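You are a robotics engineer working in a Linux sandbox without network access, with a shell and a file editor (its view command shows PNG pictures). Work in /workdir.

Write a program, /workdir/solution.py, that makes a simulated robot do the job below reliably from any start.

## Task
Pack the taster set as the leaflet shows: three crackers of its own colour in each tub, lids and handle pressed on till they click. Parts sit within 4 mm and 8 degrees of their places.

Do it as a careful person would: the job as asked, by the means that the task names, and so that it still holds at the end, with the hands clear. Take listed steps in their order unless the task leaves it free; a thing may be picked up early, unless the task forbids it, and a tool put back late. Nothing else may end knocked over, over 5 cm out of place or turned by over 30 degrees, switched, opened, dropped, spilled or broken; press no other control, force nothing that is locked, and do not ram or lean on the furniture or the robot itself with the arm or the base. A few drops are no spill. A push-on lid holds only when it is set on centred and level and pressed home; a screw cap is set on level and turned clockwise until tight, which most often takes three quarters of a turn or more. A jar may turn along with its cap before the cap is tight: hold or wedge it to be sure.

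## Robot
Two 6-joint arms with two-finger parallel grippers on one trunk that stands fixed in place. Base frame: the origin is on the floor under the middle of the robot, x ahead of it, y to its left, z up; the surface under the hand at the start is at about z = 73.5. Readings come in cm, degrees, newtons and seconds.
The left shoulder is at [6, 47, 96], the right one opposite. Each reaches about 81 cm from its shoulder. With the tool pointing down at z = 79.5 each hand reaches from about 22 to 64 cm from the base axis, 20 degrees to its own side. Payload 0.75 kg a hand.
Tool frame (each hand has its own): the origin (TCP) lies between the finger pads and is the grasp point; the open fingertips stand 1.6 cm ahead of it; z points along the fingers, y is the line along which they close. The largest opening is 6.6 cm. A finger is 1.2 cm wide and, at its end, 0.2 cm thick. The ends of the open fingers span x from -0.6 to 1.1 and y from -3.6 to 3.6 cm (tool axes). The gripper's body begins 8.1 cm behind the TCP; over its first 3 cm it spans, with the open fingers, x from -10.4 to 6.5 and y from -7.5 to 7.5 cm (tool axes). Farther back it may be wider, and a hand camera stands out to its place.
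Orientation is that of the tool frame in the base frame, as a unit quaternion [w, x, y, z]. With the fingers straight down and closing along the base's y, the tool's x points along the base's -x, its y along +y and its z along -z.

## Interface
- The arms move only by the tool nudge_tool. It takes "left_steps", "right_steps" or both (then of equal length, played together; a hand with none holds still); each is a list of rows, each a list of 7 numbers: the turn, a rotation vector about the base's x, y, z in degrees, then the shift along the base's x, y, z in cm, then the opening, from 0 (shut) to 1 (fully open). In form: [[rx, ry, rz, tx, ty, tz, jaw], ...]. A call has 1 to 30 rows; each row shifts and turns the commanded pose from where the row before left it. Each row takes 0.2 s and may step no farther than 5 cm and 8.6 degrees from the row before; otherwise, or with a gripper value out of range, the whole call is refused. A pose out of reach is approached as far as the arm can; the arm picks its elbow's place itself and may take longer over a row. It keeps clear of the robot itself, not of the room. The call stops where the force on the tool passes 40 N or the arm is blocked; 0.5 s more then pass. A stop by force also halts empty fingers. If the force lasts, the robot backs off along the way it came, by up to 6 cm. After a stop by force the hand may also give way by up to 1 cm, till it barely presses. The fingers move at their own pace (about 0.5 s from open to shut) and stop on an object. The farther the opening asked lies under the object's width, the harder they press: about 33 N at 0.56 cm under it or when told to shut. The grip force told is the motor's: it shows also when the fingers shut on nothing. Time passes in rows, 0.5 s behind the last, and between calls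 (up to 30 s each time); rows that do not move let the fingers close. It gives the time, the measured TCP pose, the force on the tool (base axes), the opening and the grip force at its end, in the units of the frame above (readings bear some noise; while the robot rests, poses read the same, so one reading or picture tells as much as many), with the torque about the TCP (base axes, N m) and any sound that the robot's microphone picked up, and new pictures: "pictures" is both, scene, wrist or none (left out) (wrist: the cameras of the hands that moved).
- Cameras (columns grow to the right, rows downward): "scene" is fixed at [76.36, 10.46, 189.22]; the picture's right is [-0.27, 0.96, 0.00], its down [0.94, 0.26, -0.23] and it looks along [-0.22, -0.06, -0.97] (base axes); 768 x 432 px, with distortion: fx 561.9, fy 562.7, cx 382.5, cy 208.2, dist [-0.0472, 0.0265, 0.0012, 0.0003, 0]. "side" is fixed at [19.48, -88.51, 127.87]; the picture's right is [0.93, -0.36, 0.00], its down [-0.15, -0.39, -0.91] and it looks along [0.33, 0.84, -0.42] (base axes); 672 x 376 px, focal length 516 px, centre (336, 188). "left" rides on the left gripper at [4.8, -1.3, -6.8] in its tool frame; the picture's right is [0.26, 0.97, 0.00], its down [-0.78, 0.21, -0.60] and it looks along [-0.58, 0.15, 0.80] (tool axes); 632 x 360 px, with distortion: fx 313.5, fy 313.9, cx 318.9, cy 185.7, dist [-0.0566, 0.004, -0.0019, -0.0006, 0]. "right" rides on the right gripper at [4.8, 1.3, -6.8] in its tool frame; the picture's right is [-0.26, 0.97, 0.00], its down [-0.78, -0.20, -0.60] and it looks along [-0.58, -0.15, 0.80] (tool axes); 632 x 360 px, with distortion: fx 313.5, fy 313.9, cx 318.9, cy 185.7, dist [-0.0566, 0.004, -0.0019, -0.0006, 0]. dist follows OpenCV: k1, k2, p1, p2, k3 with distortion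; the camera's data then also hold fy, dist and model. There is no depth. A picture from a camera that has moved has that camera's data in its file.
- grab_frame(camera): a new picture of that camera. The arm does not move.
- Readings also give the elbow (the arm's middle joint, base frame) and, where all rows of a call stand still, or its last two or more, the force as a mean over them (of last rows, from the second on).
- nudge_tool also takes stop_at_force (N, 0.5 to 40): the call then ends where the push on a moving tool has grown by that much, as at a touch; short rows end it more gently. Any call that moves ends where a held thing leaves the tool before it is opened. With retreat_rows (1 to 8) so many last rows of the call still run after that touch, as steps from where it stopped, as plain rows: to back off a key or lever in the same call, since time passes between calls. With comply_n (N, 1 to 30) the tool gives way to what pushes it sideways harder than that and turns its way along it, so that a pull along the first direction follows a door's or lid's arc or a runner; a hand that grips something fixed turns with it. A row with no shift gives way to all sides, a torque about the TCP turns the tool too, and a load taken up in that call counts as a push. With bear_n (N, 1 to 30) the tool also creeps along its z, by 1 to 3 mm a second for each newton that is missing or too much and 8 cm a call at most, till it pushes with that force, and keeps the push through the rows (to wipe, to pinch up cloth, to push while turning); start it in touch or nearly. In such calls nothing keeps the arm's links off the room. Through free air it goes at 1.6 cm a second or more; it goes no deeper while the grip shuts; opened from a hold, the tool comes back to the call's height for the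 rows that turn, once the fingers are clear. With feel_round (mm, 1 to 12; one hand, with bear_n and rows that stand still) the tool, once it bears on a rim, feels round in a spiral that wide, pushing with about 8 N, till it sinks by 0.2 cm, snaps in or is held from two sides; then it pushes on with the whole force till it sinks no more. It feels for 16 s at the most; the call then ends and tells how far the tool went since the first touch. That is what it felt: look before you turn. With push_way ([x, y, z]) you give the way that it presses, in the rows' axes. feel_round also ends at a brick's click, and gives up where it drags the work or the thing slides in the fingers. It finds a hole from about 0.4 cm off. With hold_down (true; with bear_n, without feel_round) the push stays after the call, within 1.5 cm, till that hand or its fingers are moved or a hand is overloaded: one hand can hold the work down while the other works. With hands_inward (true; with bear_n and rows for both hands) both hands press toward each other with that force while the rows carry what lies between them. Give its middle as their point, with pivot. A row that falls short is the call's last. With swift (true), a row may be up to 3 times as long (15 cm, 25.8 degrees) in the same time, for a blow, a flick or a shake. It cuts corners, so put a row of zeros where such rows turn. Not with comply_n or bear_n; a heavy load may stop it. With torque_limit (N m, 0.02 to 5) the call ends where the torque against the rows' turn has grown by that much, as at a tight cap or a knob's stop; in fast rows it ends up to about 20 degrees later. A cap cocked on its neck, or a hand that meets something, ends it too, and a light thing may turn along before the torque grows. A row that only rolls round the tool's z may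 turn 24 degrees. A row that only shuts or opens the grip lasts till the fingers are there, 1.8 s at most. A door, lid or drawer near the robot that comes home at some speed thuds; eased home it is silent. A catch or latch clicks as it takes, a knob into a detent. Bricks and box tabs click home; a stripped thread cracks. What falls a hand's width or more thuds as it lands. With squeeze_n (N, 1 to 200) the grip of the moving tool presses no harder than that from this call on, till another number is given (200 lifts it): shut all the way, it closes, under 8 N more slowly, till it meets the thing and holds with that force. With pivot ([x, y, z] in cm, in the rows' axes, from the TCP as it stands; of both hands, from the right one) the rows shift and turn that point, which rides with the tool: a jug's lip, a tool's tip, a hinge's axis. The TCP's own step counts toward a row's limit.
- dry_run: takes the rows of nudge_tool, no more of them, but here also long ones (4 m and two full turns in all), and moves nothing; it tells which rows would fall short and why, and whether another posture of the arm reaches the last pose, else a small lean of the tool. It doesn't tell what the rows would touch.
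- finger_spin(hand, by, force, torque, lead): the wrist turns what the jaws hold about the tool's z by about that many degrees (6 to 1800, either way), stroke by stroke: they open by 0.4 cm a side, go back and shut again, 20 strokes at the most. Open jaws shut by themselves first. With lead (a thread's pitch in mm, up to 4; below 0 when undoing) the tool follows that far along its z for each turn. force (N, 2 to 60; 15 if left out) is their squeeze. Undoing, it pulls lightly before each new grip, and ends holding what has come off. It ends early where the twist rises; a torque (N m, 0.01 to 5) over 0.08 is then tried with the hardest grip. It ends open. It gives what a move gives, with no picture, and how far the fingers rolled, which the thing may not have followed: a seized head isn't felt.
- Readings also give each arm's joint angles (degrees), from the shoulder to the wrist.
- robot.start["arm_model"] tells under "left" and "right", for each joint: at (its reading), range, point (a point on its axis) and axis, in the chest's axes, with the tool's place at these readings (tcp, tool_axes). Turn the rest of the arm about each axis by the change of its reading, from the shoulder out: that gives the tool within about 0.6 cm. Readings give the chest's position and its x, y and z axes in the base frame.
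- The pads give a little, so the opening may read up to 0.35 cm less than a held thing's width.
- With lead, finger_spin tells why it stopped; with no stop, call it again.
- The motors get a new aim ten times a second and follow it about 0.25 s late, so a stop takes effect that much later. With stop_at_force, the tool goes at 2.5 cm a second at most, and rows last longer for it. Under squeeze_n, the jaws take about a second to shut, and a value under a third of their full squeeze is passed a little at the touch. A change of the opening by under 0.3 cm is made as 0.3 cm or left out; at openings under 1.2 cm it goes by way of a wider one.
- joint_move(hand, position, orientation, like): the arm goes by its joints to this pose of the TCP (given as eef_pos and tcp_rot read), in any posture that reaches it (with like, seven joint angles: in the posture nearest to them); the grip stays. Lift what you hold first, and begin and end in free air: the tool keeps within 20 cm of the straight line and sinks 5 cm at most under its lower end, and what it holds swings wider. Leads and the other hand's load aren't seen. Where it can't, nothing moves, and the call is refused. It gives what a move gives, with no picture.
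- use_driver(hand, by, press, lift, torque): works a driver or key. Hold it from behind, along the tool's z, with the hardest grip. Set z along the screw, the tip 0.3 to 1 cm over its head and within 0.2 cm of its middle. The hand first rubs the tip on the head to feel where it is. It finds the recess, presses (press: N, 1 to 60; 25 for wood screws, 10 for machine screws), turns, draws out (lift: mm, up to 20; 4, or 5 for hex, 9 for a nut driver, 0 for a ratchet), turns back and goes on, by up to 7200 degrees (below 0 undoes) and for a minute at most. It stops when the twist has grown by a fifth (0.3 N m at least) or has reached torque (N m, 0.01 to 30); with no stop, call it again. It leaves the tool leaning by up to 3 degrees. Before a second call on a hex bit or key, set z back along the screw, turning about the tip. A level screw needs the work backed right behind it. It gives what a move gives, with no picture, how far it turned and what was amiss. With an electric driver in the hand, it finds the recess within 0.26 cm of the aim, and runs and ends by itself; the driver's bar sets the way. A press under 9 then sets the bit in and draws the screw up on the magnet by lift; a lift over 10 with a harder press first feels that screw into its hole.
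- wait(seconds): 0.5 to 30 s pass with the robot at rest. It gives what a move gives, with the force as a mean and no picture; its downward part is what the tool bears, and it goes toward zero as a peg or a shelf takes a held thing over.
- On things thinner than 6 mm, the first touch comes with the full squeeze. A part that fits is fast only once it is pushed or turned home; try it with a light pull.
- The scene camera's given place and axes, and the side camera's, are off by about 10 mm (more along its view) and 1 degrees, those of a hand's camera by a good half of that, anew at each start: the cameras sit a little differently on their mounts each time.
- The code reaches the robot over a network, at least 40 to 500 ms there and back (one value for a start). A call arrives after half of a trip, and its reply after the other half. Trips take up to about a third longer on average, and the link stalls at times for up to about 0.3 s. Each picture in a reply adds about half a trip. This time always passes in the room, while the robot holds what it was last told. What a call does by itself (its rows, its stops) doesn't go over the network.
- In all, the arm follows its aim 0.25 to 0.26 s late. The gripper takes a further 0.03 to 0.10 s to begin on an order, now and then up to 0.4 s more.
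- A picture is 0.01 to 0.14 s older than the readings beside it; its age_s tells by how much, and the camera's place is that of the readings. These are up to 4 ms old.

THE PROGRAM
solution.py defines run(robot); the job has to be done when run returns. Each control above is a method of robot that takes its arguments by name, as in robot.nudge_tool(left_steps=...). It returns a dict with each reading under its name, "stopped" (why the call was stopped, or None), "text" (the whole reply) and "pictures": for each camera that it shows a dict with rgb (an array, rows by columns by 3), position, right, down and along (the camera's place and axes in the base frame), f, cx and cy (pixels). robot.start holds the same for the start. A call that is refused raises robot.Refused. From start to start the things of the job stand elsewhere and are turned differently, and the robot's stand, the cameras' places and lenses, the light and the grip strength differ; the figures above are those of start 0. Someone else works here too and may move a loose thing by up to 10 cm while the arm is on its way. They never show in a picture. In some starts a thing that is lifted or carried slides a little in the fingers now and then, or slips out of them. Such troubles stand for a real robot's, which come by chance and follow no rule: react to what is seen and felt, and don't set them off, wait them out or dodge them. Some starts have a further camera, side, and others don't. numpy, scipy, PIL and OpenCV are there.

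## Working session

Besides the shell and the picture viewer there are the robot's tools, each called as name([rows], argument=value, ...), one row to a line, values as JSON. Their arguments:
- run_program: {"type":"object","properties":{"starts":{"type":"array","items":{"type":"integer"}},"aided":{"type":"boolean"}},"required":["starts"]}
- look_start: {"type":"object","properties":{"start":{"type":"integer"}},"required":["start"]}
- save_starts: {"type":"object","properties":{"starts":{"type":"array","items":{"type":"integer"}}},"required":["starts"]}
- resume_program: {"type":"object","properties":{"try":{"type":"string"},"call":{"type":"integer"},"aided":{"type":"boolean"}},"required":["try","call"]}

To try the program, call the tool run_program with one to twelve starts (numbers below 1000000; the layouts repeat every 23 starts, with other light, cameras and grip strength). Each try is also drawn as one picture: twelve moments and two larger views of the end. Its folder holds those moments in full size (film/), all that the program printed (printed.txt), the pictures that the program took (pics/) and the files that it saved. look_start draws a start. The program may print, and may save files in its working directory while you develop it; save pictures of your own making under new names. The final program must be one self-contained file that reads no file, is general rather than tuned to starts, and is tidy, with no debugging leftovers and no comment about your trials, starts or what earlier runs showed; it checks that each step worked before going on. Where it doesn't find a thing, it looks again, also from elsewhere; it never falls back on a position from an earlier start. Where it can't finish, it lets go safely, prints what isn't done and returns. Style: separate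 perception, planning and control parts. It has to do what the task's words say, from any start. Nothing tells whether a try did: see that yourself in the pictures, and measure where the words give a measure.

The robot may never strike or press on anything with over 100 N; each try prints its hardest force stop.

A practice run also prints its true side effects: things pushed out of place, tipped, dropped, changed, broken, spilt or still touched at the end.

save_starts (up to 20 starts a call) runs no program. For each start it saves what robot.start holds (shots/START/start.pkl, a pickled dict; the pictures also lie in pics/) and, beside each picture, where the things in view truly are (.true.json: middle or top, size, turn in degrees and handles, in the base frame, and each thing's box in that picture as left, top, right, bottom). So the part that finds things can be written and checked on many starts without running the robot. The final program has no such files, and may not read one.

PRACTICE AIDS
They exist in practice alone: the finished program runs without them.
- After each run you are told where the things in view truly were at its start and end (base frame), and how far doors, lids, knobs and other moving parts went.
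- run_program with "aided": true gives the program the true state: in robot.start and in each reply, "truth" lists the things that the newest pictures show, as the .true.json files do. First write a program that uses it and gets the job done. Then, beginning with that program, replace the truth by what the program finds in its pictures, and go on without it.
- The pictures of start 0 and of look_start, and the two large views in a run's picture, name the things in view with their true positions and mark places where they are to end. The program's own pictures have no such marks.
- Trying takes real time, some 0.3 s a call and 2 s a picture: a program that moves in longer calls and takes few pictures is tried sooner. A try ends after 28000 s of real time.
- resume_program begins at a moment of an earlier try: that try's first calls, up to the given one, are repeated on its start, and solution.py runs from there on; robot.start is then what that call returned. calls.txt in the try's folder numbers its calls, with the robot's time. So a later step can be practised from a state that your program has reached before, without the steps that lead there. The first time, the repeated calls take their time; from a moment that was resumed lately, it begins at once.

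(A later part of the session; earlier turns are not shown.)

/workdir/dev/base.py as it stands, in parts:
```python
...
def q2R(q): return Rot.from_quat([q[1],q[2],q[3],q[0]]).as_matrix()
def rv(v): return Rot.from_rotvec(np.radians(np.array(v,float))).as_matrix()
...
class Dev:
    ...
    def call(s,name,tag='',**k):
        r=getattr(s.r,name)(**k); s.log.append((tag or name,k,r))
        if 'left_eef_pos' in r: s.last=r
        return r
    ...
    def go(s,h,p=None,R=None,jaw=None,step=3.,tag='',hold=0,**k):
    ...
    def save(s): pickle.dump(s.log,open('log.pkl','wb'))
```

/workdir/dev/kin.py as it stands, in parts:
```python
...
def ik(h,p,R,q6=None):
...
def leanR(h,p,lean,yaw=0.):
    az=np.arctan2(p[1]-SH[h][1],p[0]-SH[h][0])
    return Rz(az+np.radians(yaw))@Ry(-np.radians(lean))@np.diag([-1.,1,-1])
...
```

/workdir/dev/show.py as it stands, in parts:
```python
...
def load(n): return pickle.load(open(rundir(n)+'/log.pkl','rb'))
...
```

```bash
cd /workdir; python3 - <<'EOF'
import sys; sys.path.insert(0,'dev')
from kin import *; from base import *; from show import load
L=load(6); h='right'
p=np.array(L[0][2][h+'_eef_pos']); R=q2R(L[0][2][h+'_tcp_rot']); T={}
for j,(t,k,r) in enumerate(L):
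    for s in k.get(h+'_steps',[]): p=p+s[3:6]; R=rv(s[:3])@R
    u=np.degrees(ik(h,p,R)); q=np.degrees(ik(h,np.array(r[h+'_eef_pos']),q2R(r[h+'_tcp_rot'])))
    if t.startswith('st') and t!='start':
        i=int(t[2]); T.setdefault(i,[]).append((u,q))
    if t in('wait','press') or t.startswith('pj'): print(j,t,r[h+'_eef_pos'],u-q,r[h+'_force'],r[h+'_wrist_torque'],r['stopped'] or '', r['text'].split('right_elbow')[1].split('\n')[1][:150] if r['stopped'] else '')
for i in T:
    A=np.array(T[i]); print(i,'u',A[:,0,i]-A[0,0,i]); print('  q',A[:,1,i]-A[0,0,i]); print('  others range',np.ptp(A[:,1],axis=0))
EOF
```

```text
123 wait [30.01, -0.19, 89.62] [ 0.34 -0.31 -0.14 -0.73 -0.17  0.68] [2.6, 5.3, -0.4] [-0.1, 0.13, 0.01]  
124 wait [30.0, -0.21, 89.61] [ 0.34 -0.28 -0.23 -0.73 -0.13  0.68] [1.5, 3.7, -0.1] [-0.04, 0.14, -0.01]  
125 wait [30.0, -0.21, 89.61] [ 0.34 -0.28 -0.23 -0.73 -0.13  0.68] [1.9, 2.7, -0.3] [-0.04, 0.11, -0.04]  
126 wait [29.99, -0.22, 89.62] [ 0.34 -0.24 -0.26 -0.73 -0.12  0.67] [1.7, 3.0, -0.7] [-0.05, 0.11, -0.02]  
128 press [28.85, -2.98, 78.02] [ 0.14  0.85 -0.46 -1.16 -0.04  1.26] [-0.1, 1.3, 3.6] [-0.26, 0.12, 0.06]  
129 press [28.85, -3.0, 77.48] [ 0.18  0.79 -0.43 -1.29 -0.12  1.5 ] [-0.7, 1.1, 4.3] [-0.3, 0.08, 0.12]  
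130 press [28.87, -2.99, 77.07] [ 0.17  0.92 -0.49 -1.2  -0.08  1.34] [0.2, 1.9, 3.8] [-0.31, 0.12, 0.03]  
131 press [28.84, -3.02, 76.47] [ 0.18  0.82 -0.52 -1.32 -0.05  1.55] [-0.7, 1.3, 5.0] [-0.28, 0.09, 0.09]  
132 press [28.86, -3.01, 75.94] [ 0.2   0.76 -0.48 -1.35 -0.03  1.59] [-0.1, 0.7, 4.2] [-0.33, 0.12, 0.11]  
133 press [28.84, -3.09, 75.46] [ 0.24  0.86 -0.63 -1.45 -0.09  1.56] [-2.3, -2.5, 7.7] [-0.31, 0.16, 0.09]  
134 press [28.85, -3.09, 75.45] [ 0.25  1.49 -0.67 -1.45 -0.68  1.58] [-4.1, -7.3, 15.4] [-0.43, 0.25, 0.1]  
135 press [28.85, -3.07, 75.44] [ 0.27  2.16 -0.83 -1.57 -1.04  1.94] [-5.7, -11.2, 26.4] [-0.63, 0.4, 0.12]  
136 press [28.86, -3.07, 75.44] [ 0.25  2.86 -1.01 -1.46 -1.45  1.74] [-7.3, -14.0, 35.1] [-0.81, 0.55, 0.14]  
137 press [28.84, -3.09, 75.46] [ 0.27  3.54 -1.08 -1.57 -2.17  1.94] [-2.6, -3.9, 2.8] [0.17, 0.03, -0.01] stopped in row 2 (right hand): the force on the tool passed its limit at 53 N (the readings are from after the stop); the commanded pose is now the measured one right joints allow a turn about the tool's z of: [170.0, -170.0]
138 press [28.84, -3.09, 75.46] [ 0.23  4.2  -1.14 -1.4  -2.81  1.83] [-3.0, -6.5, 10.0] [-0.28, 0.23, 0.0]  
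139 press [28.85, -3.07, 75.45] [ 0.23  4.83 -1.21 -1.4  -3.38  1.83] [-6.0, -11.7, 18.7] [-0.36, 0.36, 0.01]  
140 press [28.85, -3.06, 75.45] [ 0.24  5.57 -1.48 -1.48 -3.68  1.9 ] [-8.9, -18.3, 28.8] [-0.53, 0.52, 0.03]  
141 press [28.84, -3.08, 75.46] [ 0.23  6.24 -1.55 -1.44 -4.45  2.12] [-1.8, -3.7, 3.1] [0.18, 0.01, -0.04] stopped in row 3 (right hand): the force on the tool passed its limit at 44 N (the readings are from after the stop); the commanded pose is now the measured one right joints allow a turn about the tool's z of: [170.0, -170.0]
142 pj0 [28.48, -2.88, 75.45] [ 0.37  6.23 -1.57 -1.52 -4.37  2.08] [1.1, 1.9, 0.2] [-0.34, 0.1, 0.03]  
143 pj0 [29.22, -3.24, 75.47] [ 0.16  6.22 -1.5  -1.67 -4.44  2.25] [-1.9, -1.9, 0.6] [0.19, -0.1, -0.05]  
144 pj0 [29.0, -3.11, 75.48] [ 0.45  6.22 -1.47 -1.6  -4.45  2.05] [-0.4, -2.2, 0.9] [0.19, -0.04, -0.04]  
145 pj1 [29.0, -3.06, 75.45] [ 0.35  7.24 -1.64 -1.32 -4.01  1.91] [0.0, 1.6, 9.5] [-0.19, 0.24, -0.01]  
146 pj1 [28.96, -3.14, 75.49] [ 0.32  5.29 -1.59 -1.17 -4.42  1.76] [-1.0, -1.6, -5.0] [0.28, -0.16, 0.02]  
147 pj1 [28.91, -3.01, 75.49] [ 0.31  6.23 -1.49 -1.63 -4.28  1.93] [1.3, 3.0, 0.8] [-0.29, 0.08, 0.06]  
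148 pj2 [28.9, -3.04, 75.46] [ 0.3   6.28 -0.88 -1.57 -4.04  2.03] [5.5, 10.9, 0.2] [-0.18, 0.23, -0.05]  
149 pj2 [29.07, -2.68, 75.77] [ 0.28  6.28 -1.75 -1.57 -4.35  1.91] [-3.6, -7.1, 1.6] [0.04, -0.1, 0.01]  
150 pj2 [29.04, -2.89, 75.62] [ 0.29  6.32 -1.41 -1.27 -4.06  1.8 ] [0.6, 0.3, 0.0] [0.33, -0.1, -0.05]  
151 pj3 [28.86, -2.93, 75.54] [ 0.28  6.28 -1.48 -0.91 -4.23  1.86] [2.4, 4.6, 1.3] [-0.3, 0.11, 0.08]  
152 pj3 [29.1, -3.11, 75.52] [ 0.28  6.35 -1.7  -1.49 -3.99  2.04] [0.7, 0.6, -0.5] [0.22, -0.07, -0.09]  
153 pj3 [28.96, -3.09, 75.5] [ 0.28  6.28 -1.55 -1.12 -4.35  2.03] [1.0, 0.2, -0.5] [0.08, -0.14, 0.06]  
154 pj4 [28.73, -3.25, 75.46] [ 0.25  6.27 -1.53 -1.56 -4.12  2.16] [0.3, 0.2, -0.7] [0.17, -0.1, -0.03]  
155 pj4 [28.99, -2.82, 75.56] [ 0.26  6.28 -1.51 -1.53 -4.7   2.13] [-0.8, -0.1, 0.9] [-0.26, 0.1, 0.02]  
156 pj4 [28.91, -3.07, 75.53] [ 0.2   6.33 -1.57 -1.03 -4.38  1.47] [-1.2, -2.8, 0.0] [0.11, -0.02, -0.04]  
157 pj5 [28.9, -3.06, 75.53] [ 0.25  6.29 -1.49 -1.32 -4.49  2.14] [-0.4, 0.3, 0.8] [-0.3, 0.07, 0.1]  
158 pj5 [28.86, -3.02, 75.54] [ 0.2   6.31 -1.5  -1.36 -4.43  1.95] [-2.9, -2.9, 0.1] [0.23, -0.24, 0.03]  
159 pj5 [28.86, -2.98, 75.53] [ 0.25  6.28 -1.49 -1.66 -4.33  2.21] [1.5, 2.1, -0.2] [-0.27, 0.19, -0.05]  
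0 u [ 0.   -0.12 -0.24 -0.36 -0.48 -0.6  -0.72 -0.84 -0.96 -1.08 -0.96 -0.84 -0.72 -0.6  -0.48 -0.36 -0.24 -0.12  0.   -0.48]
  q [-0.64 -0.67 -0.66 -0.66 -0.67 -0.78 -0.81 -1.06 -1.13 -1.24 -1.3  -1.34 -1.29 -1.25 -1.07 -0.9  -0.81 -0.63 -0.61 -0.61]
  others range [0.73 0.39 0.53 0.3  0.27 0.62]
1 u [ 0.  -0.3 -0.6 -0.9 -1.2 -1.5 -1.8 -2.1 -2.4 -2.7 -2.4 -2.1 -1.8 -1.5 -1.2 -0.9 -0.6 -0.3 -0.  -1.2]
  q [-0.19 -0.22 -0.2  -0.19 -0.17 -0.32 -0.34 -0.74 -0.96 -1.34 -1.29 -1.34 -1.31 -1.35 -1.35 -1.37 -1.   -1.01 -0.18 -0.2 ]
  others range [0.25 1.2  0.54 0.32 0.87 0.45]
2 u [ 0.   -0.25 -0.5  -0.75 -1.   -1.25 -1.5  -1.75 -2.   -2.25 -2.   -1.75 -1.5  -1.25 -1.   -0.75 -0.5  -0.25 -0.   -1.  ]
  q [-0.05 -0.03 -0.18 -0.36 -0.57 -1.05 -1.42 -1.54 -1.58 -1.67 -1.84 -1.78 -1.46 -1.22 -1.08 -0.83 -0.53 -0.22 -0.19 -0.68]
  others range [0.09 0.29 1.8  0.24 0.81 0.33]
3 u [ 0.   -0.15 -0.3  -0.45 -0.6  -0.75 -0.9  -1.05 -1.2  -1.35 -1.2  -1.05 -0.9  -0.75 -0.6  -0.45 -0.3  -0.15 -0.   -0.6 ]
  q [ 0.76  1.07  1.07  0.43  0.43  0.43  0.43 -0.22 -0.22 -0.22 -0.09 -0.09 -0.09 -0.09  0.55  0.55  0.55  0.63  0.55  0.55]
  others range [0.11 0.17 0.33 1.29 0.25 0.46]
4 u [ 0.   -0.15 -0.3  -0.45 -0.6  -0.75 -0.9  -1.05 -1.2  -1.35 -1.2  -1.05 -0.9  -0.75 -0.6  -0.45 -0.3  -0.15  0.   -0.6 ]
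  q [-0.03 -0.01 -0.    0.02  0.01  0.06 -0.47 -0.46 -0.6  -0.57 -0.55 -0.7  -0.78 -0.82 -0.67 -0.66 -0.44 -0.16 -0.21 -0.21]
  others range [0.07 0.13 0.28 0.28 0.88 0.32]
5 u [ 0.   -0.15 -0.3  -0.45 -0.6  -0.75 -0.9  -1.05 -1.2  -1.35 -1.2  -1.05 -0.9  -0.75 -0.6  -0.45 -0.3  -0.15  0.   -0.6 ]
  q [-0.95 -0.95 -0.95 -0.95 -1.45 -1.44 -1.34 -1.34 -1.9  -1.89 -1.9  -1.84 -1.85 -1.85 -1.5  -1.59 -1.59 -1.27 -1.27 -1.42]
  others range [0.08 0.13 0.2  0.29 0.46 0.94]
```

```bash
cd /workdir; cat > dev/e5.py <<'EOF'
def run(robot):
    d=Dev(robot)
    h='right'
    d.go('left',[30,40,100],leanR('left',[30,40,100],0))
    p0=np.array([30,0,88.]); R=leanR(h,p0,12); az=np.arctan2(47,24)
    rad=np.array([np.cos(az),np.sin(az),0]); tan=np.array([-np.sin(az),np.cos(az),0]); Z=np.array([0,0,-1.])
    for name,v in(('tan',tan),('rad',rad),('z',Z)):
        for mode in('plain','roll','back'):
            d.go(h,p0-v*2,R); d.go(h,p0,R,step=1,hold=3,tag='z0')
            for i in range(14):
                s=list(v*.06); z3=[0,0,0]; w=R[:,2]*1.4
                if mode=='plain': rows=[z3+s+[1]]
                if mode=='roll': rows=[list(w)+s+[1],list(-w)+z3+[1]]
                if mode=='back': rows=[z3+list(-v*.5)+[1],z3+list(v*.56)+[1]]
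                d.call('nudge_tool',name+mode,right_steps=rows+[[0]*6+[1]]*2); d.p[h]=d.p[h]+v*.06
    d.save()
EOF
cat dev/base.py dev/kin.py dev/e5.py > solution.py
```

```text
(no output)
```

run_program(starts=[15], aided=true)

```text
start 15: the program ran to its end; ended at 190 s after 145 calls; force stops 0; side effects: none; picture: runs/007_start15/film.png
truly, at the start (base frame, cm): pink tub carrier middle [45.3, 3.0, 74.7], turned 178.0 degrees; green taster tub middle [42.6, -25.7, 77.1], turned 43.0 degrees; green wheel cracker middle [44.6, 33.2, 74.7], turned -163.0 degrees; green wheel cracker middle [43.8, 20.2, 74.7], turned 109.0 degrees; green wheel cracker middle [56.7, 32.6, 74.7], turned -119.0 degrees; orange taster tub middle [50.4, -37.4, 77.1], turned -163.0 degrees; orange wheel cracker middle [39.2, 23.0, 74.7], turned -127.0 degrees; orange wheel cracker middle [52.1, 35.2, 74.7], turned 56.0 degrees; orange wheel cracker middle [51.4, 22.7, 74.7], turned 39.0 degrees; red taster tub middle [54.5, -26.7, 77.1], turned 42.0 degrees; red wheel cracker middle [47.0, 37.7, 74.7], turned 53.0 degrees; red wheel cracker middle [46.7, 25.6, 74.7], turned -45.0 degrees; red wheel cracker middle [53.8, 27.5, 74.7], turned 142.0 degrees; green taster lid middle [69.8, -39.4, 74.1], turned 50.0 degrees; orange taster lid middle [68.8, -17.4, 74.1], turned 1.0 degrees; red taster lid middle [45.6, -9.9, 74.1], turned -35.0 degrees
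truly, at the end (base frame, cm): pink tub carrier middle [45.3, 3.0, 74.7], turned 178.0 degrees; green taster tub middle [42.6, -25.7, 77.1], turned 43.0 degrees; green wheel cracker middle [44.6, 33.2, 74.7], turned -163.0 degrees; green wheel cracker middle [43.8, 20.2, 74.7], turned 109.0 degrees; green wheel cracker middle [56.7, 32.6, 74.7], turned -119.0 degrees; orange taster tub middle [50.4, -37.4, 77.1], turned -163.0 degrees; orange wheel cracker middle [39.2, 23.0, 74.7], turned -127.0 degrees; orange wheel cracker middle [52.1, 35.2, 74.7], turned 56.0 degrees; orange wheel cracker middle [51.4, 22.7, 74.7], turned 39.0 degrees; red taster tub middle [54.5, -26.7, 77.1], turned 42.0 degrees; red wheel cracker middle [47.0, 37.7, 74.7], turned 53.0 degrees; red wheel cracker middle [46.7, 25.6, 74.7], turned -45.0 degrees; red wheel cracker middle [53.8, 27.5, 74.7], turned 142.0 degrees; green taster lid middle [69.8, -39.4, 74.1], turned 50.0 degrees; orange taster lid middle [68.8, -17.4, 74.1], turned 1.0 degrees; red taster lid middle [45.6, -9.9, 74.1], turned -35.0 degrees
1  left cmd [ 30.  40. 100.] err [ 0.22 -0.18  0.34] rot [-0.57  0.08  0.16] F [8.1, -2.2, 0.1] w 6.61 0.1 t 2.2  
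2  right cmd [31.78 -0.91 88.  ] err [ 0.09 -0.43  0.12] rot [ 0.02  0.99 -0.24] F [-4.6, -7.6, 1.8] w 6.61 0.1 t 5.0  
3 z0 right cmd [30.  0. 88.] err [ 0.03 -0.27  0.13] rot [0.01 0.69 0.25] F [-0.5, -2.0, 1.8] w 6.61 0.1 t 6.5  
18  right cmd [31.78 -0.91 88.  ] err [ 0.14 -0.15  0.06] rot [ 0.14  0.52 -0.02] F [-6.2, -11.5, 0.3] w 6.61 0.0 t 23.7  
19 z0 right cmd [30.  0. 88.] err [ 0.11 -0.07  0.08] rot [0.23 0.55 0.31] F [-0.1, -0.5, 0.4] w 6.61 0.1 t 25.3  
34  right cmd [31.78 -0.91 88.  ] err [ 0.19 -0.14 -0.02] rot [ 0.02  0.71 -0.01] F [0.2, 0.7, 2.9] w 6.61 0.0 t 45.2  
35 z0 right cmd [30.  0. 88.] err [ 0.07 -0.03 -0.01] rot [0.15 0.9  0.33] F [0.9, 0.5, 1.9] w 6.61 0.0 t 46.8  
50  right cmd [29.09 -1.78 88.  ] err [ 0.08 -0.31 -0.89] rot [-0.86  1.23  0.26] F [6.3, 13.0, -2.2] w 6.61 0.0 t 66.7  
51 z0 right cmd [30.  0. 88.] err [ 0.05 -0.4   0.05] rot [0.11 0.74 0.32] F [-5.3, -9.8, 0.3] w 6.61 0.1 t 68.3  
66  right cmd [29.09 -1.78 88.  ] err [ 0.12 -0.27 -0.98] rot [-0.92  1.32  0.36] F [5.6, 12.2, -2.1] w 6.61 0.0 t 85.5  
67 z0 right cmd [30.  0. 88.] err [ 0.11 -0.37  0.01] rot [0.1  0.73 0.41] F [-4.8, -11.7, -0.6] w 6.61 0.1 t 87.0  
82  right cmd [29.09 -1.78 88.  ] err [ 0.16 -0.23 -0.95] rot [-0.84  1.25  0.  ] F [6.4, 12.0, -2.4] w 6.61 0.0 t 107.0  
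83 z0 right cmd [30.  0. 88.] err [ 0.09 -0.37  0.06] rot [0.27 0.72 0.16] F [-6.3, -11.5, -0.6] w 6.61 0.1 t 108.7  
98  right cmd [30.  0. 90.] err [ 0.24 -0.15 -1.17] rot [-0.43  1.24  0.02] F [6.7, 13.1, -3.9] w 6.61 0.0 t 128.6  
99 z0 right cmd [30.  0. 88.] err [ 0.16 -0.25  0.  ] rot [0.22 0.83 0.01] F [2.8, 5.3, 2.4] w 6.61 0.0 t 130.2  
114  right cmd [30.  0. 90.] err [-0.02 -0.58 -1.57] rot [-1.12  1.5  -0.05] F [0.7, 2.1, -6.1] w 6.61 0.0 t 147.3  
115 z0 right cmd [30.  0. 88.] err [ 0.21 -0.19  0.26] rot [0.38 0.79 0.08] F [0.9, 2.5, 2.5] w 6.61 0.0 t 148.9  
130  right cmd [30.  0. 90.] err [ 0.04 -0.52 -1.48] rot [-1.06  1.4  -0.05] F [2.4, 2.0, -6.5] w 6.61 0.0 t 168.8  
131 z0 right cmd [30.  0. 88.] err [ 0.15 -0.29  0.02] rot [0.22 0.83 0.01] F [3.7, 6.3, 2.0] w 6.61 0.0 t 170.3
```

```bash
cd /workdir; python3 - <<'EOF'
import sys; sys.path.insert(0,'dev')
from kin import *; from base import *; from show import load
L=load(7); h='right'; T={}
az=np.arctan2(47,24); B=np.array([[np.cos(az),np.sin(az),0],[-np.sin(az),np.cos(az),0],[0,0,-1.]])
for j,(t,k,r) in enumerate(L[2:]):
    p=B@(np.array(r[h+'_eef_pos'])-[30,0,88])
    if t=='z0': z=p
    elif t!='nudge_tool': T.setdefault(t,[z]).append(p)
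for t in T:
    A=np.array(T[t]); i={'r':0,'t':1,'z':2}[t[0]]; print(t,A[:,i],'others',np.ptp(A,axis=0))
EOF
```

```text
tanplain [-0.15 -0.16 -0.15 -0.06 -0.04  0.03  0.1   0.17  0.17  0.25  0.33  0.33  0.39  0.4   0.56] others [0.1  0.72 0.09]
tanroll [-0.13 -0.07 -0.12 -0.11 -0.04 -0.04  0.04  0.18  0.18  0.2   0.27  0.42  0.5   0.54  0.57] others [0.14 0.7  0.12]
tanback [-0.08 -0.21 -0.19 -0.13 -0.03 -0.03 -0.03 -0.02  0.12  0.17  0.2   0.21  0.2   0.45  0.42] others [0.13 0.66 0.16]
radplain [-0.33 -0.19 -0.18 -0.03 -0.01  0.05  0.1   0.17  0.29  0.3   0.44  0.45  0.47  0.54  0.55] others [0.89 0.03 0.07]
radroll [-0.28 -0.09 -0.07 -0.02 -0.02  0.1   0.11  0.16  0.23  0.36  0.4   0.45  0.46  0.48  0.6 ] others [0.88 0.1  0.07]
radback [-0.29 -0.23 -0.11 -0.06 -0.06  0.02  0.04  0.12  0.14  0.18  0.28  0.38  0.37  0.46  0.62] others [0.91 0.03 0.15]
zplain [0.   0.02 0.16 0.18 0.2  0.23 0.25 0.26 0.27 0.31 0.32 0.35 0.36 0.39 0.52] others [0.17 0.04 0.52]
zroll [-0.26 -0.06  0.06  0.13  0.15  0.18  0.25  0.26  0.27  0.42  0.45  0.55  0.59  0.63  0.79] others [0.22 0.12 1.05]
zback [-0.02  0.06  0.07  0.08  0.23  0.23  0.23  0.25  0.26  0.28  0.31  0.41  0.44  0.48  0.59] others [0.17 0.07 0.61]
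```

```bash
cd /workdir; ls; ls dev runs shots | head -80; wc -l dev/*.py; cat dev/base.py dev/kin.py
```

```text
dev
pics
runs
shots
solution.py
start0
v
dev:
base.py
car.json
carba.py
carfit.py
e1.py
e2.py
e3.py
e4.py
e5.py
errfit.py
fric.py
kin.py
mont.py
poses.pkl
show.py
vis.py

runs:
003_start0
004_start20
005_start15
005_start19
006_start15
007_start15

shots:
0
1
10
11
12
13
14
15
16
17
18
19
2
20
21
22
3
4
5
6
7
8
9
   33 dev/base.py
   38 dev/carba.py
   85 dev/carfit.py
   27 dev/e1.py
   44 dev/e2.py
   34 dev/e3.py
   28 dev/e4.py
   16 dev/e5.py
   39 dev/errfit.py
   24 dev/fric.py
   34 dev/kin.py
   16 dev/mont.py
   14 dev/show.py
   50 dev/vis.py
  482 total
import numpy as np, pickle, cv2, time
from scipy.spatial.transform import Rotation as Rot
np.set_printoptions(precision=2,suppress=True,linewidth=200)
DOWN=np.diag([-1.,1,-1])
def q2R(q): return Rot.from_quat([q[1],q[2],q[3],q[0]]).as_matrix()
def rv(v): return Rot.from_rotvec(np.radians(np.array(v,float))).as_matrix()
def yawR(a): return rv([0,0,a])@DOWN
class Dev:
    def __init__(s,robot):
        s.r=robot; s.last=robot.start; s.log=[('start',{},robot.start)]
        s.p={h:np.array(robot.start[h+'_eef_pos'],float) for h in('left','right')}
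        s.R={h:q2R(robot.start[h+'_tcp_rot']) for h in('left','right')}
        s.j={h:1.0 for h in('left','right')}
    def call(s,name,tag='',**k):
        r=getattr(s.r,name)(**k); s.log.append((tag or name,k,r))
        if 'left_eef_pos' in r: s.last=r
        return r
    def pos(s,h): return np.array(s.last[h+'_eef_pos'],float)
    def rot(s,h): return q2R(s.last[h+'_tcp_rot'])
    def go(s,h,p=None,R=None,jaw=None,step=3.,tag='',hold=0,**k):
        p=s.p[h] if p is None else np.array(p,float); R=s.R[h] if R is None else R
        jaw=s.j[h] if jaw is None else jaw
        d=p-s.p[h]; w=np.degrees(Rot.from_matrix(R@s.R[h].T).as_rotvec())
        n=int(max(1,np.ceil(np.linalg.norm(d)/step),np.ceil(np.linalg.norm(w)/7)))
        rows=[list(w/n)+list(d/n)+[jaw]]*n+[[0]*6+[jaw]]*hold
        while len(rows)>30:
            s.call('nudge_tool',**{h+'_steps':rows[:30]}); rows=rows[30:]
        r=s.call('nudge_tool',tag,**{h+'_steps':rows},**k)
        s.p[h]=p; s.R[h]=R; s.j[h]=jaw
        e=np.degrees(Rot.from_matrix(s.rot(h)@R.T).as_rotvec())
        print(len(s.log)-1,tag,h,'cmd',p,'err',s.pos(h)-p,'rot',e,'F',r[h+'_force'],'w',r[h+'_gripper_width'],r[h+'_grasp_force'],'t',r['clock'],r['stopped'] or '', r.get('sound',''))
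        return r
    def save(s): pickle.dump(s.log,open('log.pkl','wb'))
import numpy as np
from scipy.spatial.transform import Rotation as Rot
UPPER=np.hypot(30.,5.955); UOFF=np.arctan2(5.955,30.); FORE=30.; HAND=19.96
SH={'left':np.array([6.,47,96]),'right':np.array([6.,-47,96])}
def Rz(a): c,s=np.cos(a),np.sin(a); return np.array([[c,-s,0],[s,c,0],[0,0,1]])
def Ry(a): c,s=np.cos(a),np.sin(a); return np.array([[c,0,s],[0,1,0],[-s,0,c]])
def Rx(a): c,s=np.cos(a),np.sin(a); return np.array([[1,0,0],[0,c,-s],[0,s,c]])
def fk(h,q):
    # q: 6 radians, unmirrored
    A=Rz(q[0])@Ry(q[1]); e=SH[h]+A@[5.955,0,30.]
    B=A@Ry(q[2]); w=e+B@[0,0,FORE]
    R=B@Rz(q[3])@Ry(q[4])@Rz(q[5])
    return w+R@[0,0,HAND],R
def readq(h,a):
    q=np.radians([a[0],a[1],a[3],a[4],a[5],a[6]])
    return q*([-1,1,1,-1,1,-1] if h=='left' else 1)
def ik(h,p,R,q6=None):
    w=p-R[:,2]*HAND-SH[h]
    r=np.hypot(w[0],w[1]); D=np.hypot(r,w[2])
    c=(D*D-UPPER**2-FORE**2)/(2*UPPER*FORE)
    if abs(c)>1: return None
    b=np.arccos(c)
    q0=np.arctan2(w[1],w[0])
    q1=np.arctan2(r,w[2])-np.arctan2(FORE*np.sin(b),UPPER+FORE*np.cos(b))-UOFF
    q2=b+UOFF
    M=(Rz(q0)@Ry(q1+q2)).T@R
    q4=np.arccos(np.clip(M[2,2],-1,1)); q3=np.arctan2(M[1,2],M[0,2]); q5=np.arctan2(M[2,1],-M[2,0])
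    return np.array([q0,q1,q2,q3,q4,q5])
def leanR(h,p,lean,yaw=0.):
    az=np.arctan2(p[1]-SH[h][1],p[0]-SH[h][0])
    return Rz(az+np.radians(yaw))@Ry(-np.radians(lean))@np.diag([-1.,1,-1])
def minlean(h,p,yaw=0,lim=59.3):
    for l in range(0,100):
        if np.linalg.norm(np.array(p)-leanR(h,p,l,yaw)[:,2]*HAND-SH[h])<lim: return l
```

```bash
cd /workdir; cat dev/vis.py dev/carfit.py dev/errfit.py dev/show.py dev/mont.py; cat dev/car.json
```

```text
import numpy as np, cv2
from scipy.spatial.transform import Rotation as Rot
from scipy.optimize import least_squares, minimize
class View:
    def __init__(s,pic):
        s.rgb=np.asarray(pic['rgb'],np.float32); s.h,s.w=s.rgb.shape[:2]
        s.f=np.array([pic['f'],pic.get('fy',pic['f'])]); s.c=np.array([pic['cx'],pic['cy']])
        s.dist=np.array(pic.get('dist',np.zeros(5)),float)
        A=np.array([pic['right'],pic['down'],pic['along']],float).T
        u,_,vt=np.linalg.svd(A); s.R=u@vt; s.p=np.array(pic['position'],float)
        s.R0,s.p0=s.R.copy(),s.p.copy()
    def proj(s,P,R=None,p=None):
        R=s.R if R is None else R; p=s.p if p is None else p
        Q=(np.asarray(P)-p)@R; z=np.maximum(Q[...,2],1e-2); x=Q[...,0]/z; y=Q[...,1]/z
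        k1,k2,p1,p2,k3=s.dist; r2=np.minimum(x*x+y*y,3.); g=1+r2*(k1+r2*(k2+r2*k3))
        return np.stack([x*g+2*p1*x*y+p2*(r2+2*x*x),y*g+p1*(r2+2*y*y)+2*p2*x*y],-1)*s.f+s.c
    def rays(s,uv):
        K=np.array([[s.f[0],0,s.c[0]],[0,s.f[1],s.c[1]],[0,0,1]])
        n=cv2.undistortPointsIter(np.asarray(uv,float).reshape(-1,1,2),K,s.dist,None,None,(3,20,1e-6)).reshape(-1,2)
        return np.c_[n,np.ones(len(n))]@s.R.T
    def onplane(s,uv,z):
        d=s.rays(uv); return s.p+d*((z-s.p[2])/d[:,2])[:,None]
def samp(img,uv):
    uv=np.asarray(uv,np.float32); sh=uv.shape[:-1]; uv=uv.reshape(-1,uv.shape[-2],2) if uv.ndim>2 else uv[None]
    o=cv2.remap(img,uv[...,0],uv[...,1],cv2.INTER_LINEAR,borderMode=cv2.BORDER_REPLICATE)
    return o.reshape(sh+img.shape[2:])
def rotv(v): return Rot.from_rotvec(v).as_matrix()
def circle(c,r,n):
    a=np.arange(n)*2*np.pi/n; u=np.c_[np.cos(a),np.sin(a),0*a]
    return np.array(c)+r*u,np.c_[-u[:,1],u[:,0],0*a]
def seg(a,b,n):
    a,b=np.array(a,float),np.array(b,float); t=(np.arange(n)+.5)/n
    return a+t[:,None]*(b-a),np.tile((b-a)/np.linalg.norm(b-a),(n,1))
def blocked(P,eye,c,r0,r1,z0,z1):
    # ray P->eye passes through annular cylinder
    d=eye-P; zs=np.linspace(z0,z1,12)
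    t=(zs[None]-P[:,2:3])/d[:,2:3]
    rr=np.hypot(P[:,0:1]+t*d[:,0:1]-c[0],P[:,1:2]+t*d[:,1:2]-c[1])
    ok=t>1e-3
    lo=np.where(ok,rr,np.inf).min(1); hi=np.where(ok,rr,-np.inf).max(1)
    return (lo<r1)&(hi>r0)
def edges(img,uv,nrm,k,pol=None):
    t=np.arange(-k-1.5,k+1.51,.5); tan=np.c_[-nrm[:,1],nrm[:,0]]
    pr=sum(samp(img,uv[:,None]+t[None,:,None]*nrm[:,None]+o*tan[:,None]) for o in(-1,0,1))/3
    g=(pr[:,4:]-pr[:,:-4]+pr[:,3:-1]-pr[:,1:-3]); t=t[2:-2]
    m=np.linalg.norm(g,axis=-1) if pol is None else (g*pol[:,None]).sum(-1)
    i=np.argmax(m[:,1:-1]*np.exp(-.3*(t[1:-1]/k)**2),1)+1; r=np.arange(len(uv))
    a,b,c=m[r,i-1],m[r,i],m[r,i+1]
    ok=(b>=a-.5)&(b>=c-.5)
    return t[i]+.5*np.clip(.5*(a-c)/np.minimum(a-2*b+c,-1e-6),-1,1),np.where(ok,b,0)
import sys; sys.path.insert(0,'/workdir/dev')
from vis import *; from show import load; from mont import mont
import pickle
NAMES=['L','W','T','pitch','ro','ri','h','disc','zd','bx','bo','bi','bh','px','py0','py1']
G0=dict(L=13.2,W=4.2,T=.3,pitch=7.2,ro=2.95,ri=2.5,h=2.1,disc=2.0,zd=.32,bx=11.7,bo=.95,bi=.55,bh=2.5,px=1.8,py0=3.2,py1=4.1)
def model(g):
    o=[]
    L,W,T=g['L'],g['W'],g['T']
    C=[(-L,-W),(L,-W),(L,W),(-L,W)]
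    for i in range(4):
        for z,k in((T,'top'),(0,'bot')): o.append((k,)+seg(C[i]+(z,),C[(i+1)%4]+(z,),50 if i%2==0 else 16))
    for i in(-1,0,1):
        x=i*g['pitch']
        o.append(('ro',)+circle([x,0,g['h']],g['ro'],40)); o.append(('ri',)+circle([x,0,g['h']],g['ri'],40))
        o.append(('disc',)+circle([x,0,g['zd']],g['disc'],40))
        o.append(('patch',)+seg([x-g['px'],-g['py0'],T],[x-g['px'],-g['py1'],T],4))
        o.append(('patch',)+seg([x+g['px'],-g['py0'],T],[x+g['px'],-g['py1'],T],4))
        o.append(('patch',)+seg([x-g['px'],-g['py0'],T],[x+g['px'],-g['py0'],T],10))
    for i in(-1,1):
        o.append(('bo',)+circle([i*g['bx'],0,g['bh']],g['bo'],16)); o.append(('bi',)+circle([i*g['bx'],0,g['bh']],g['bi'],12))
    return np.concatenate([[k]*len(p) for k,p,t in o]),np.vstack([p for k,p,t in o]),np.vstack([t for k,p,t in o])
def visible(g,kind,P,T,eye):
    v=np.ones(len(P),bool); out=np.c_[T[:,1],-T[:,0],0*T[:,0]]
    face=((eye-P)*out).sum(1)>0
    v&=~((kind=='top')&face)&~((kind=='bot')&~face)
    for i in(-1,0,1): v&=~blocked(P,eye,[i*g['pitch'],0],g['ri']-.1,g['ro']+.1,g['T'],g['h']-.01)
    for i in(-1,1): v&=~blocked(P,eye,[i*g['bx'],0],0,g['bo']+.1,g['T'],g['bh']-.01)
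    v&=~((kind=='bot')|(kind=='top'))|~((P[:,1]<-4)&(np.abs((P[:,0]+g['pitch']/2)%g['pitch']-g['pitch']/2)<g['px']+.2)&(np.abs(P[:,0])<10))
    return v
def coarse(v,g):
    rgb=cv2.GaussianBlur(v.rgb,(0,0),1); s=rgb.sum(-1)+15
    pink=((rgb[...,0]-rgb[...,1])/s>.12)&((rgb[...,2]-rgb[...,1])/s>.0)
    dark=rgb.max(-1)<60
    tab=(rgb[...,1]>rgb[...,0])&~dark
    L,W=g['L'],g['W']
    def rect(L,W): return np.vstack([seg((-L,-W,.3),(L,-W,.3),30)[0],seg((-L,W,.3),(L,W,.3),30)[0],seg((-L,-W,.3),(-L,W,.3),12)[0],seg((L,-W,.3),(L,W,.3),12)[0]])
    Pin=rect(L-.5,W-.5); Pout=rect(L+.7,W+.7); D=np.vstack([circle([i*g['pitch'],0,.4],1,8)[0] for i in(-1,0,1)])
    A=(pink*1.-tab).astype(np.float32); B=np.where(dark,0,1-2.*pink).astype(np.float32)
    best=None
    a=np.radians(np.arange(-7,7.1,.7)); W3=np.array(np.meshgrid(a,a,np.radians([-6,-3,0,3,6]))).reshape(3,-1).T
    Rs=v.R@rotv(W3); sc=0
    for P,I,w in((Pin,A,1),(Pout,-A,1),(D,B,2)):
        Q=np.einsum('pi,nij->npj',P-v.p,Rs); uv=v.proj(Q,np.eye(3),np.zeros(3))
        ins=(uv[...,0]>0)&(uv[...,0]<v.w)&(uv[...,1]>0)&(uv[...,1]<v.h)
        sc=sc+w*(samp(cv2.GaussianBlur(I,(0,0),2),uv)*ins).sum(1)
    v.R=Rs[np.argmax(sc)]
def measure(v,g,k,use=None):
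    kind,P,T=model(g); vis=visible(g,kind,P,T,v.p)
    uv=v.proj(P); t=v.proj(P+.01*T)-uv; t/=np.linalg.norm(t,axis=1)[:,None]+1e-9; n=np.c_[-t[:,1],t[:,0]]
    dark=cv2.dilate((cv2.GaussianBlur(v.rgb,(0,0),1).max(-1)<62).astype(np.float32),np.ones((2*int(k)+5,)*2))
    vis&=(uv[:,0]>k+3)&(uv[:,0]<v.w-k-3)&(uv[:,1]>k+3)&(uv[:,1]<v.h-k-3)&(samp(dark,uv)<.5)
    if use is not None: vis&=np.isin(kind,use)
    i=np.nonzero(vis)[0]
    if len(i)==0: return i,uv[i],n[i],np.zeros(0)
    d,m=edges(v.rgb,uv[i],n[i],k); ok=m>14; i=i[ok]
    return i,uv[i]+d[ok,None]*n[i],n[i],np.clip(m[ok]/60,0,1)
def fitview(v,g,ks=(10,7,5,3,2,2)):
    _,P,_=model(g)
    for k in ks:
        i,q,n,w=measure(v,g,k,['top','bot','disc','patch'] if k>4 else None)
        def f(x): return np.r_[w*((v.proj(P[i],rotv(x[:3])@v.R,v.p+x[3:])-q)*n).sum(1),(v.p+x[3:]-v.p0)*.3]
        x=least_squares(f,np.zeros(6),loss='soft_l1' if k>4 else 'cauchy',f_scale=k/5).x
        v.R=rotv(x[:3])@v.R; v.p=v.p+x[3:]
    r=f(np.zeros(6))[:-3]/w
    return len(i),np.median(np.abs(r))
def draw(v,g,sc=2):
    im=cv2.resize(v.rgb[...,::-1].astype(np.uint8),None,fx=sc,fy=sc,interpolation=cv2.INTER_CUBIC)
    kind,P,T=model(g); vis=visible(g,kind,P,T,v.p)
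    for u in v.proj(P[vis]):
        if abs(u).max()<2000: cv2.circle(im,tuple(np.round(((u+.5)*sc-.5)*16).astype(int)),16,(255,255,0),-1,cv2.LINE_AA,4)
    return im
def views(L,tags):
    car=[t for t in L[0][2]['truth'] if 'carrier' in t['name']][0]
    Rc=rotv([0,0,np.radians(car['yaw'])]); pc=np.array(car['centre'][:2]+[73.5]); o=[]
    for j,(tag,k,r) in enumerate(L):
        if tag in tags:
            for h,pic in r['pictures'].items():
                v=View(pic); v.hand=h; v.reply=r; v.j=j; v.Rc=Rc; v.pc=pc
                v.R=v.R0=Rc.T@v.R; v.p=v.p0=Rc.T@(v.p-pc); o.append(v)
    return o
if __name__=='__main__':
    L=pickle.load(open('/workdir/runs/005_start15/log.pkl','rb')); V=views(L,['cal']); g=dict(G0)
    for v in V[:44]:
        coarse(v,g); print(v.j,v.hand,fitview(v,g),np.round(v.Rc@(v.p-v.p0),2),np.round(v.Rc@np.degrees(Rot.from_matrix(v.R@v.R0.T).as_rotvec()),2))
    mont([draw(v,g,1.3) for v in V[:6]],2,'/workdir/v/a.png')
import sys; sys.path.insert(0,'/workdir/dev')
from kin import *; from base import *
from scipy.optimize import least_squares
D=pickle.load(open('/workdir/dev/poses.pkl','rb'))
def frames(h,q):
    A0=Rz(q[0]); A=A0@Ry(q[1]); e=SH[h]+A@[5.955,0,30.]; B=A@Ry(q[2]); w=e+B@[0,0,FORE]; C=B@Rz(q[3]); E=C@Ry(q[4]); R=E@Rz(q[5])
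    ax=np.array([[0,0,1],A[:,1],A[:,1],B[:,2],C[:,1],E[:,2]]); pt=np.array([SH[h],SH[h],e,w,w,w])
    return ax,pt,e,w,R
def grav(h,q):
    ax,pt,e,w,R=frames(h,q)
    ms=[(.79,SH[h]+.7*(e-SH[h]),2),(.32,e+.35*(w-e),3),(.41,e+.85*(w-e),4),(.11,w+R[:,2]*4.7,5),(.75,w+R@[-1.5,0,10.],6)]
    t=np.zeros(6)
    for m,c,n in ms:
        t[:n]+=(np.cross(c-pt[:n],[0,0,-9.81*m])*ax[:n]).sum(1)/100
    return t
for run in('005_start15','005_start19'):
  for h in('right','left'):
    S=[d for d in D if d['run']==run and d['hand']==h and d['q'][0]>225 and d['q'][1]<.33 and np.linalg.norm(d['p']-d['p0'])<2]
    for d in S:
        r=d['reply']; d['tp']=np.array(r[h+'_eef_pos']); d['tR']=q2R(r[h+'_tcp_rot']); d['qq']=ik(h,d['tp'],d['tR']); d['g']=grav(h,d['qq'])
        d['cR']=d['tR'].T@d['R0']; d['cp']=d['tR'].T@(d['p0']-d['tp'])
    cR=Rot.from_matrix([d['cR'] for d in S]).mean().as_matrix(); cp=np.mean([d['cp'] for d in S],0)
    for name,sa,sb,sl in(('off',3,1e-4,1e-4),('off+g',3,3,1e-4),('off+g+lash',3,3,1)):
        def f(x,show=False):
            o=[]
            for d in S:
                p,R=fk(h,d['qq']+np.radians(x[:6]+x[6:12]*d['g']+x[25:31]*np.tanh(d['g']/.05)))
                p=p+R@(cp+x[12:15]); R=R@rv(x[15:18])@cR
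                c=np.array([45,3,73.5]); Y=rv([0,0,x[18]])
                pm=Y@(d['p']-c)*(1+x[24]/100)+c+x[19:22]
                er=np.degrees(Rot.from_matrix(Y@d['R']@R.T).as_rotvec())
                ep=pm-p; ep_at=ep+np.cross(np.radians(er),c-p)
                o.append(np.r_[ep_at/.05,er/.15])
            if show: return np.array(o)*([.05]*3+[.15]*3)
            return np.r_[np.concatenate(o),x[:6]/sa,x[6:12]/sb,x[12:15]/.4,x[15:18]/.6,x[18]/.3,x[19:22]/.04,x[22:24],x[24]/1,x[25:31]/sl]
        x=least_squares(f,np.zeros(31),loss='soft_l1').x; e=f(x,1)
        print(run,h,len(S),name,'rms',e.std(0),'\n   a',x[:6],'b',x[6:12],'cam',x[12:18],'base',x[18:22],'scale',x[24].round(2),'lash',x[25:31])
    if run.endswith('15'):
        for d,ee in zip(S,e): print(d['j'],ee,np.degrees(d['qq']).round(0),d['g'],d['reply'][h+'_force'],d['reply'][h+'_wrist_torque'])
import pickle,sys,cv2,numpy as np,glob
sys.path.insert(0,'/workdir/dev')
from mont import mont
def rundir(n): return sorted(glob.glob('/workdir/runs/%03d_*'%int(n)))[0]
def load(n): return pickle.load(open(rundir(n)+'/log.pkl','rb'))
if __name__=='__main__':
    L=load(sys.argv[1]); out,cols,scale=sys.argv[2],int(sys.argv[3]),float(sys.argv[4])
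    ims=[];lab=[]
    for a in sys.argv[5:]:
        i=int(a.split(':')[0])
        for c,p in L[i][2].get('pictures',{}).items():
            if ':' in a and a.split(':')[1]!=c: continue
            ims.append(p['rgb'][...,::-1].copy()); lab.append(f'{i} {c} {L[i][0]}')
    mont(ims,cols,out,scale,lab)
import cv2,numpy as np,sys
def mont(ims,cols,out=None,scale=1,labels=None):
    ims=[cv2.imread(i) if isinstance(i,str) else i for i in ims]
    ims=[cv2.resize(i,None,fx=scale,fy=scale,interpolation=cv2.INTER_CUBIC if scale>1 else cv2.INTER_AREA) if scale!=1 else i.copy() for i in ims]
    h=max(i.shape[0] for i in ims);w=max(i.shape[1] for i in ims)
    rows=(len(ims)+cols-1)//cols
    M=np.zeros((rows*h,cols*w,3),np.uint8)
    for k,i in enumerate(ims):
        if labels: cv2.putText(i,str(labels[k]),(3,14),0,0.5,(0,255,255),1,cv2.LINE_AA)
        M[k//cols*h:k//cols*h+i.shape[0],k%cols*w:k%cols*w+i.shape[1]]=i
    if out: cv2.imwrite(out,M)
    return M
if __name__=='__main__':
    out,cols,scale=sys.argv[1],int(sys.argv[2]),float(sys.argv[3])
    fs=sys.argv[4:]
    mont(fs,cols,out,scale,['/'.join(f.split('/')[-3:]).replace('/pics','') for f in fs])
{"L": 13.2, "W": 4.178272981418048, "T": 0.3275835138507579, "pitch": 7.242357065795904, "ro": 2.903239801648737, "ri": 2.4302127318843767, "h": 2.0199345558214987, "disc": 2.012594862481125, "zd": 0.3267727218561736, "bx": 11.405948052710787, "bo": 0.894521711152714, "bi": 0.4890603719343555, "bh": 2.258886403641481, "px": 2.0219632556430183, "py0": 3.203835383974915, "py1": 4.1}
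```

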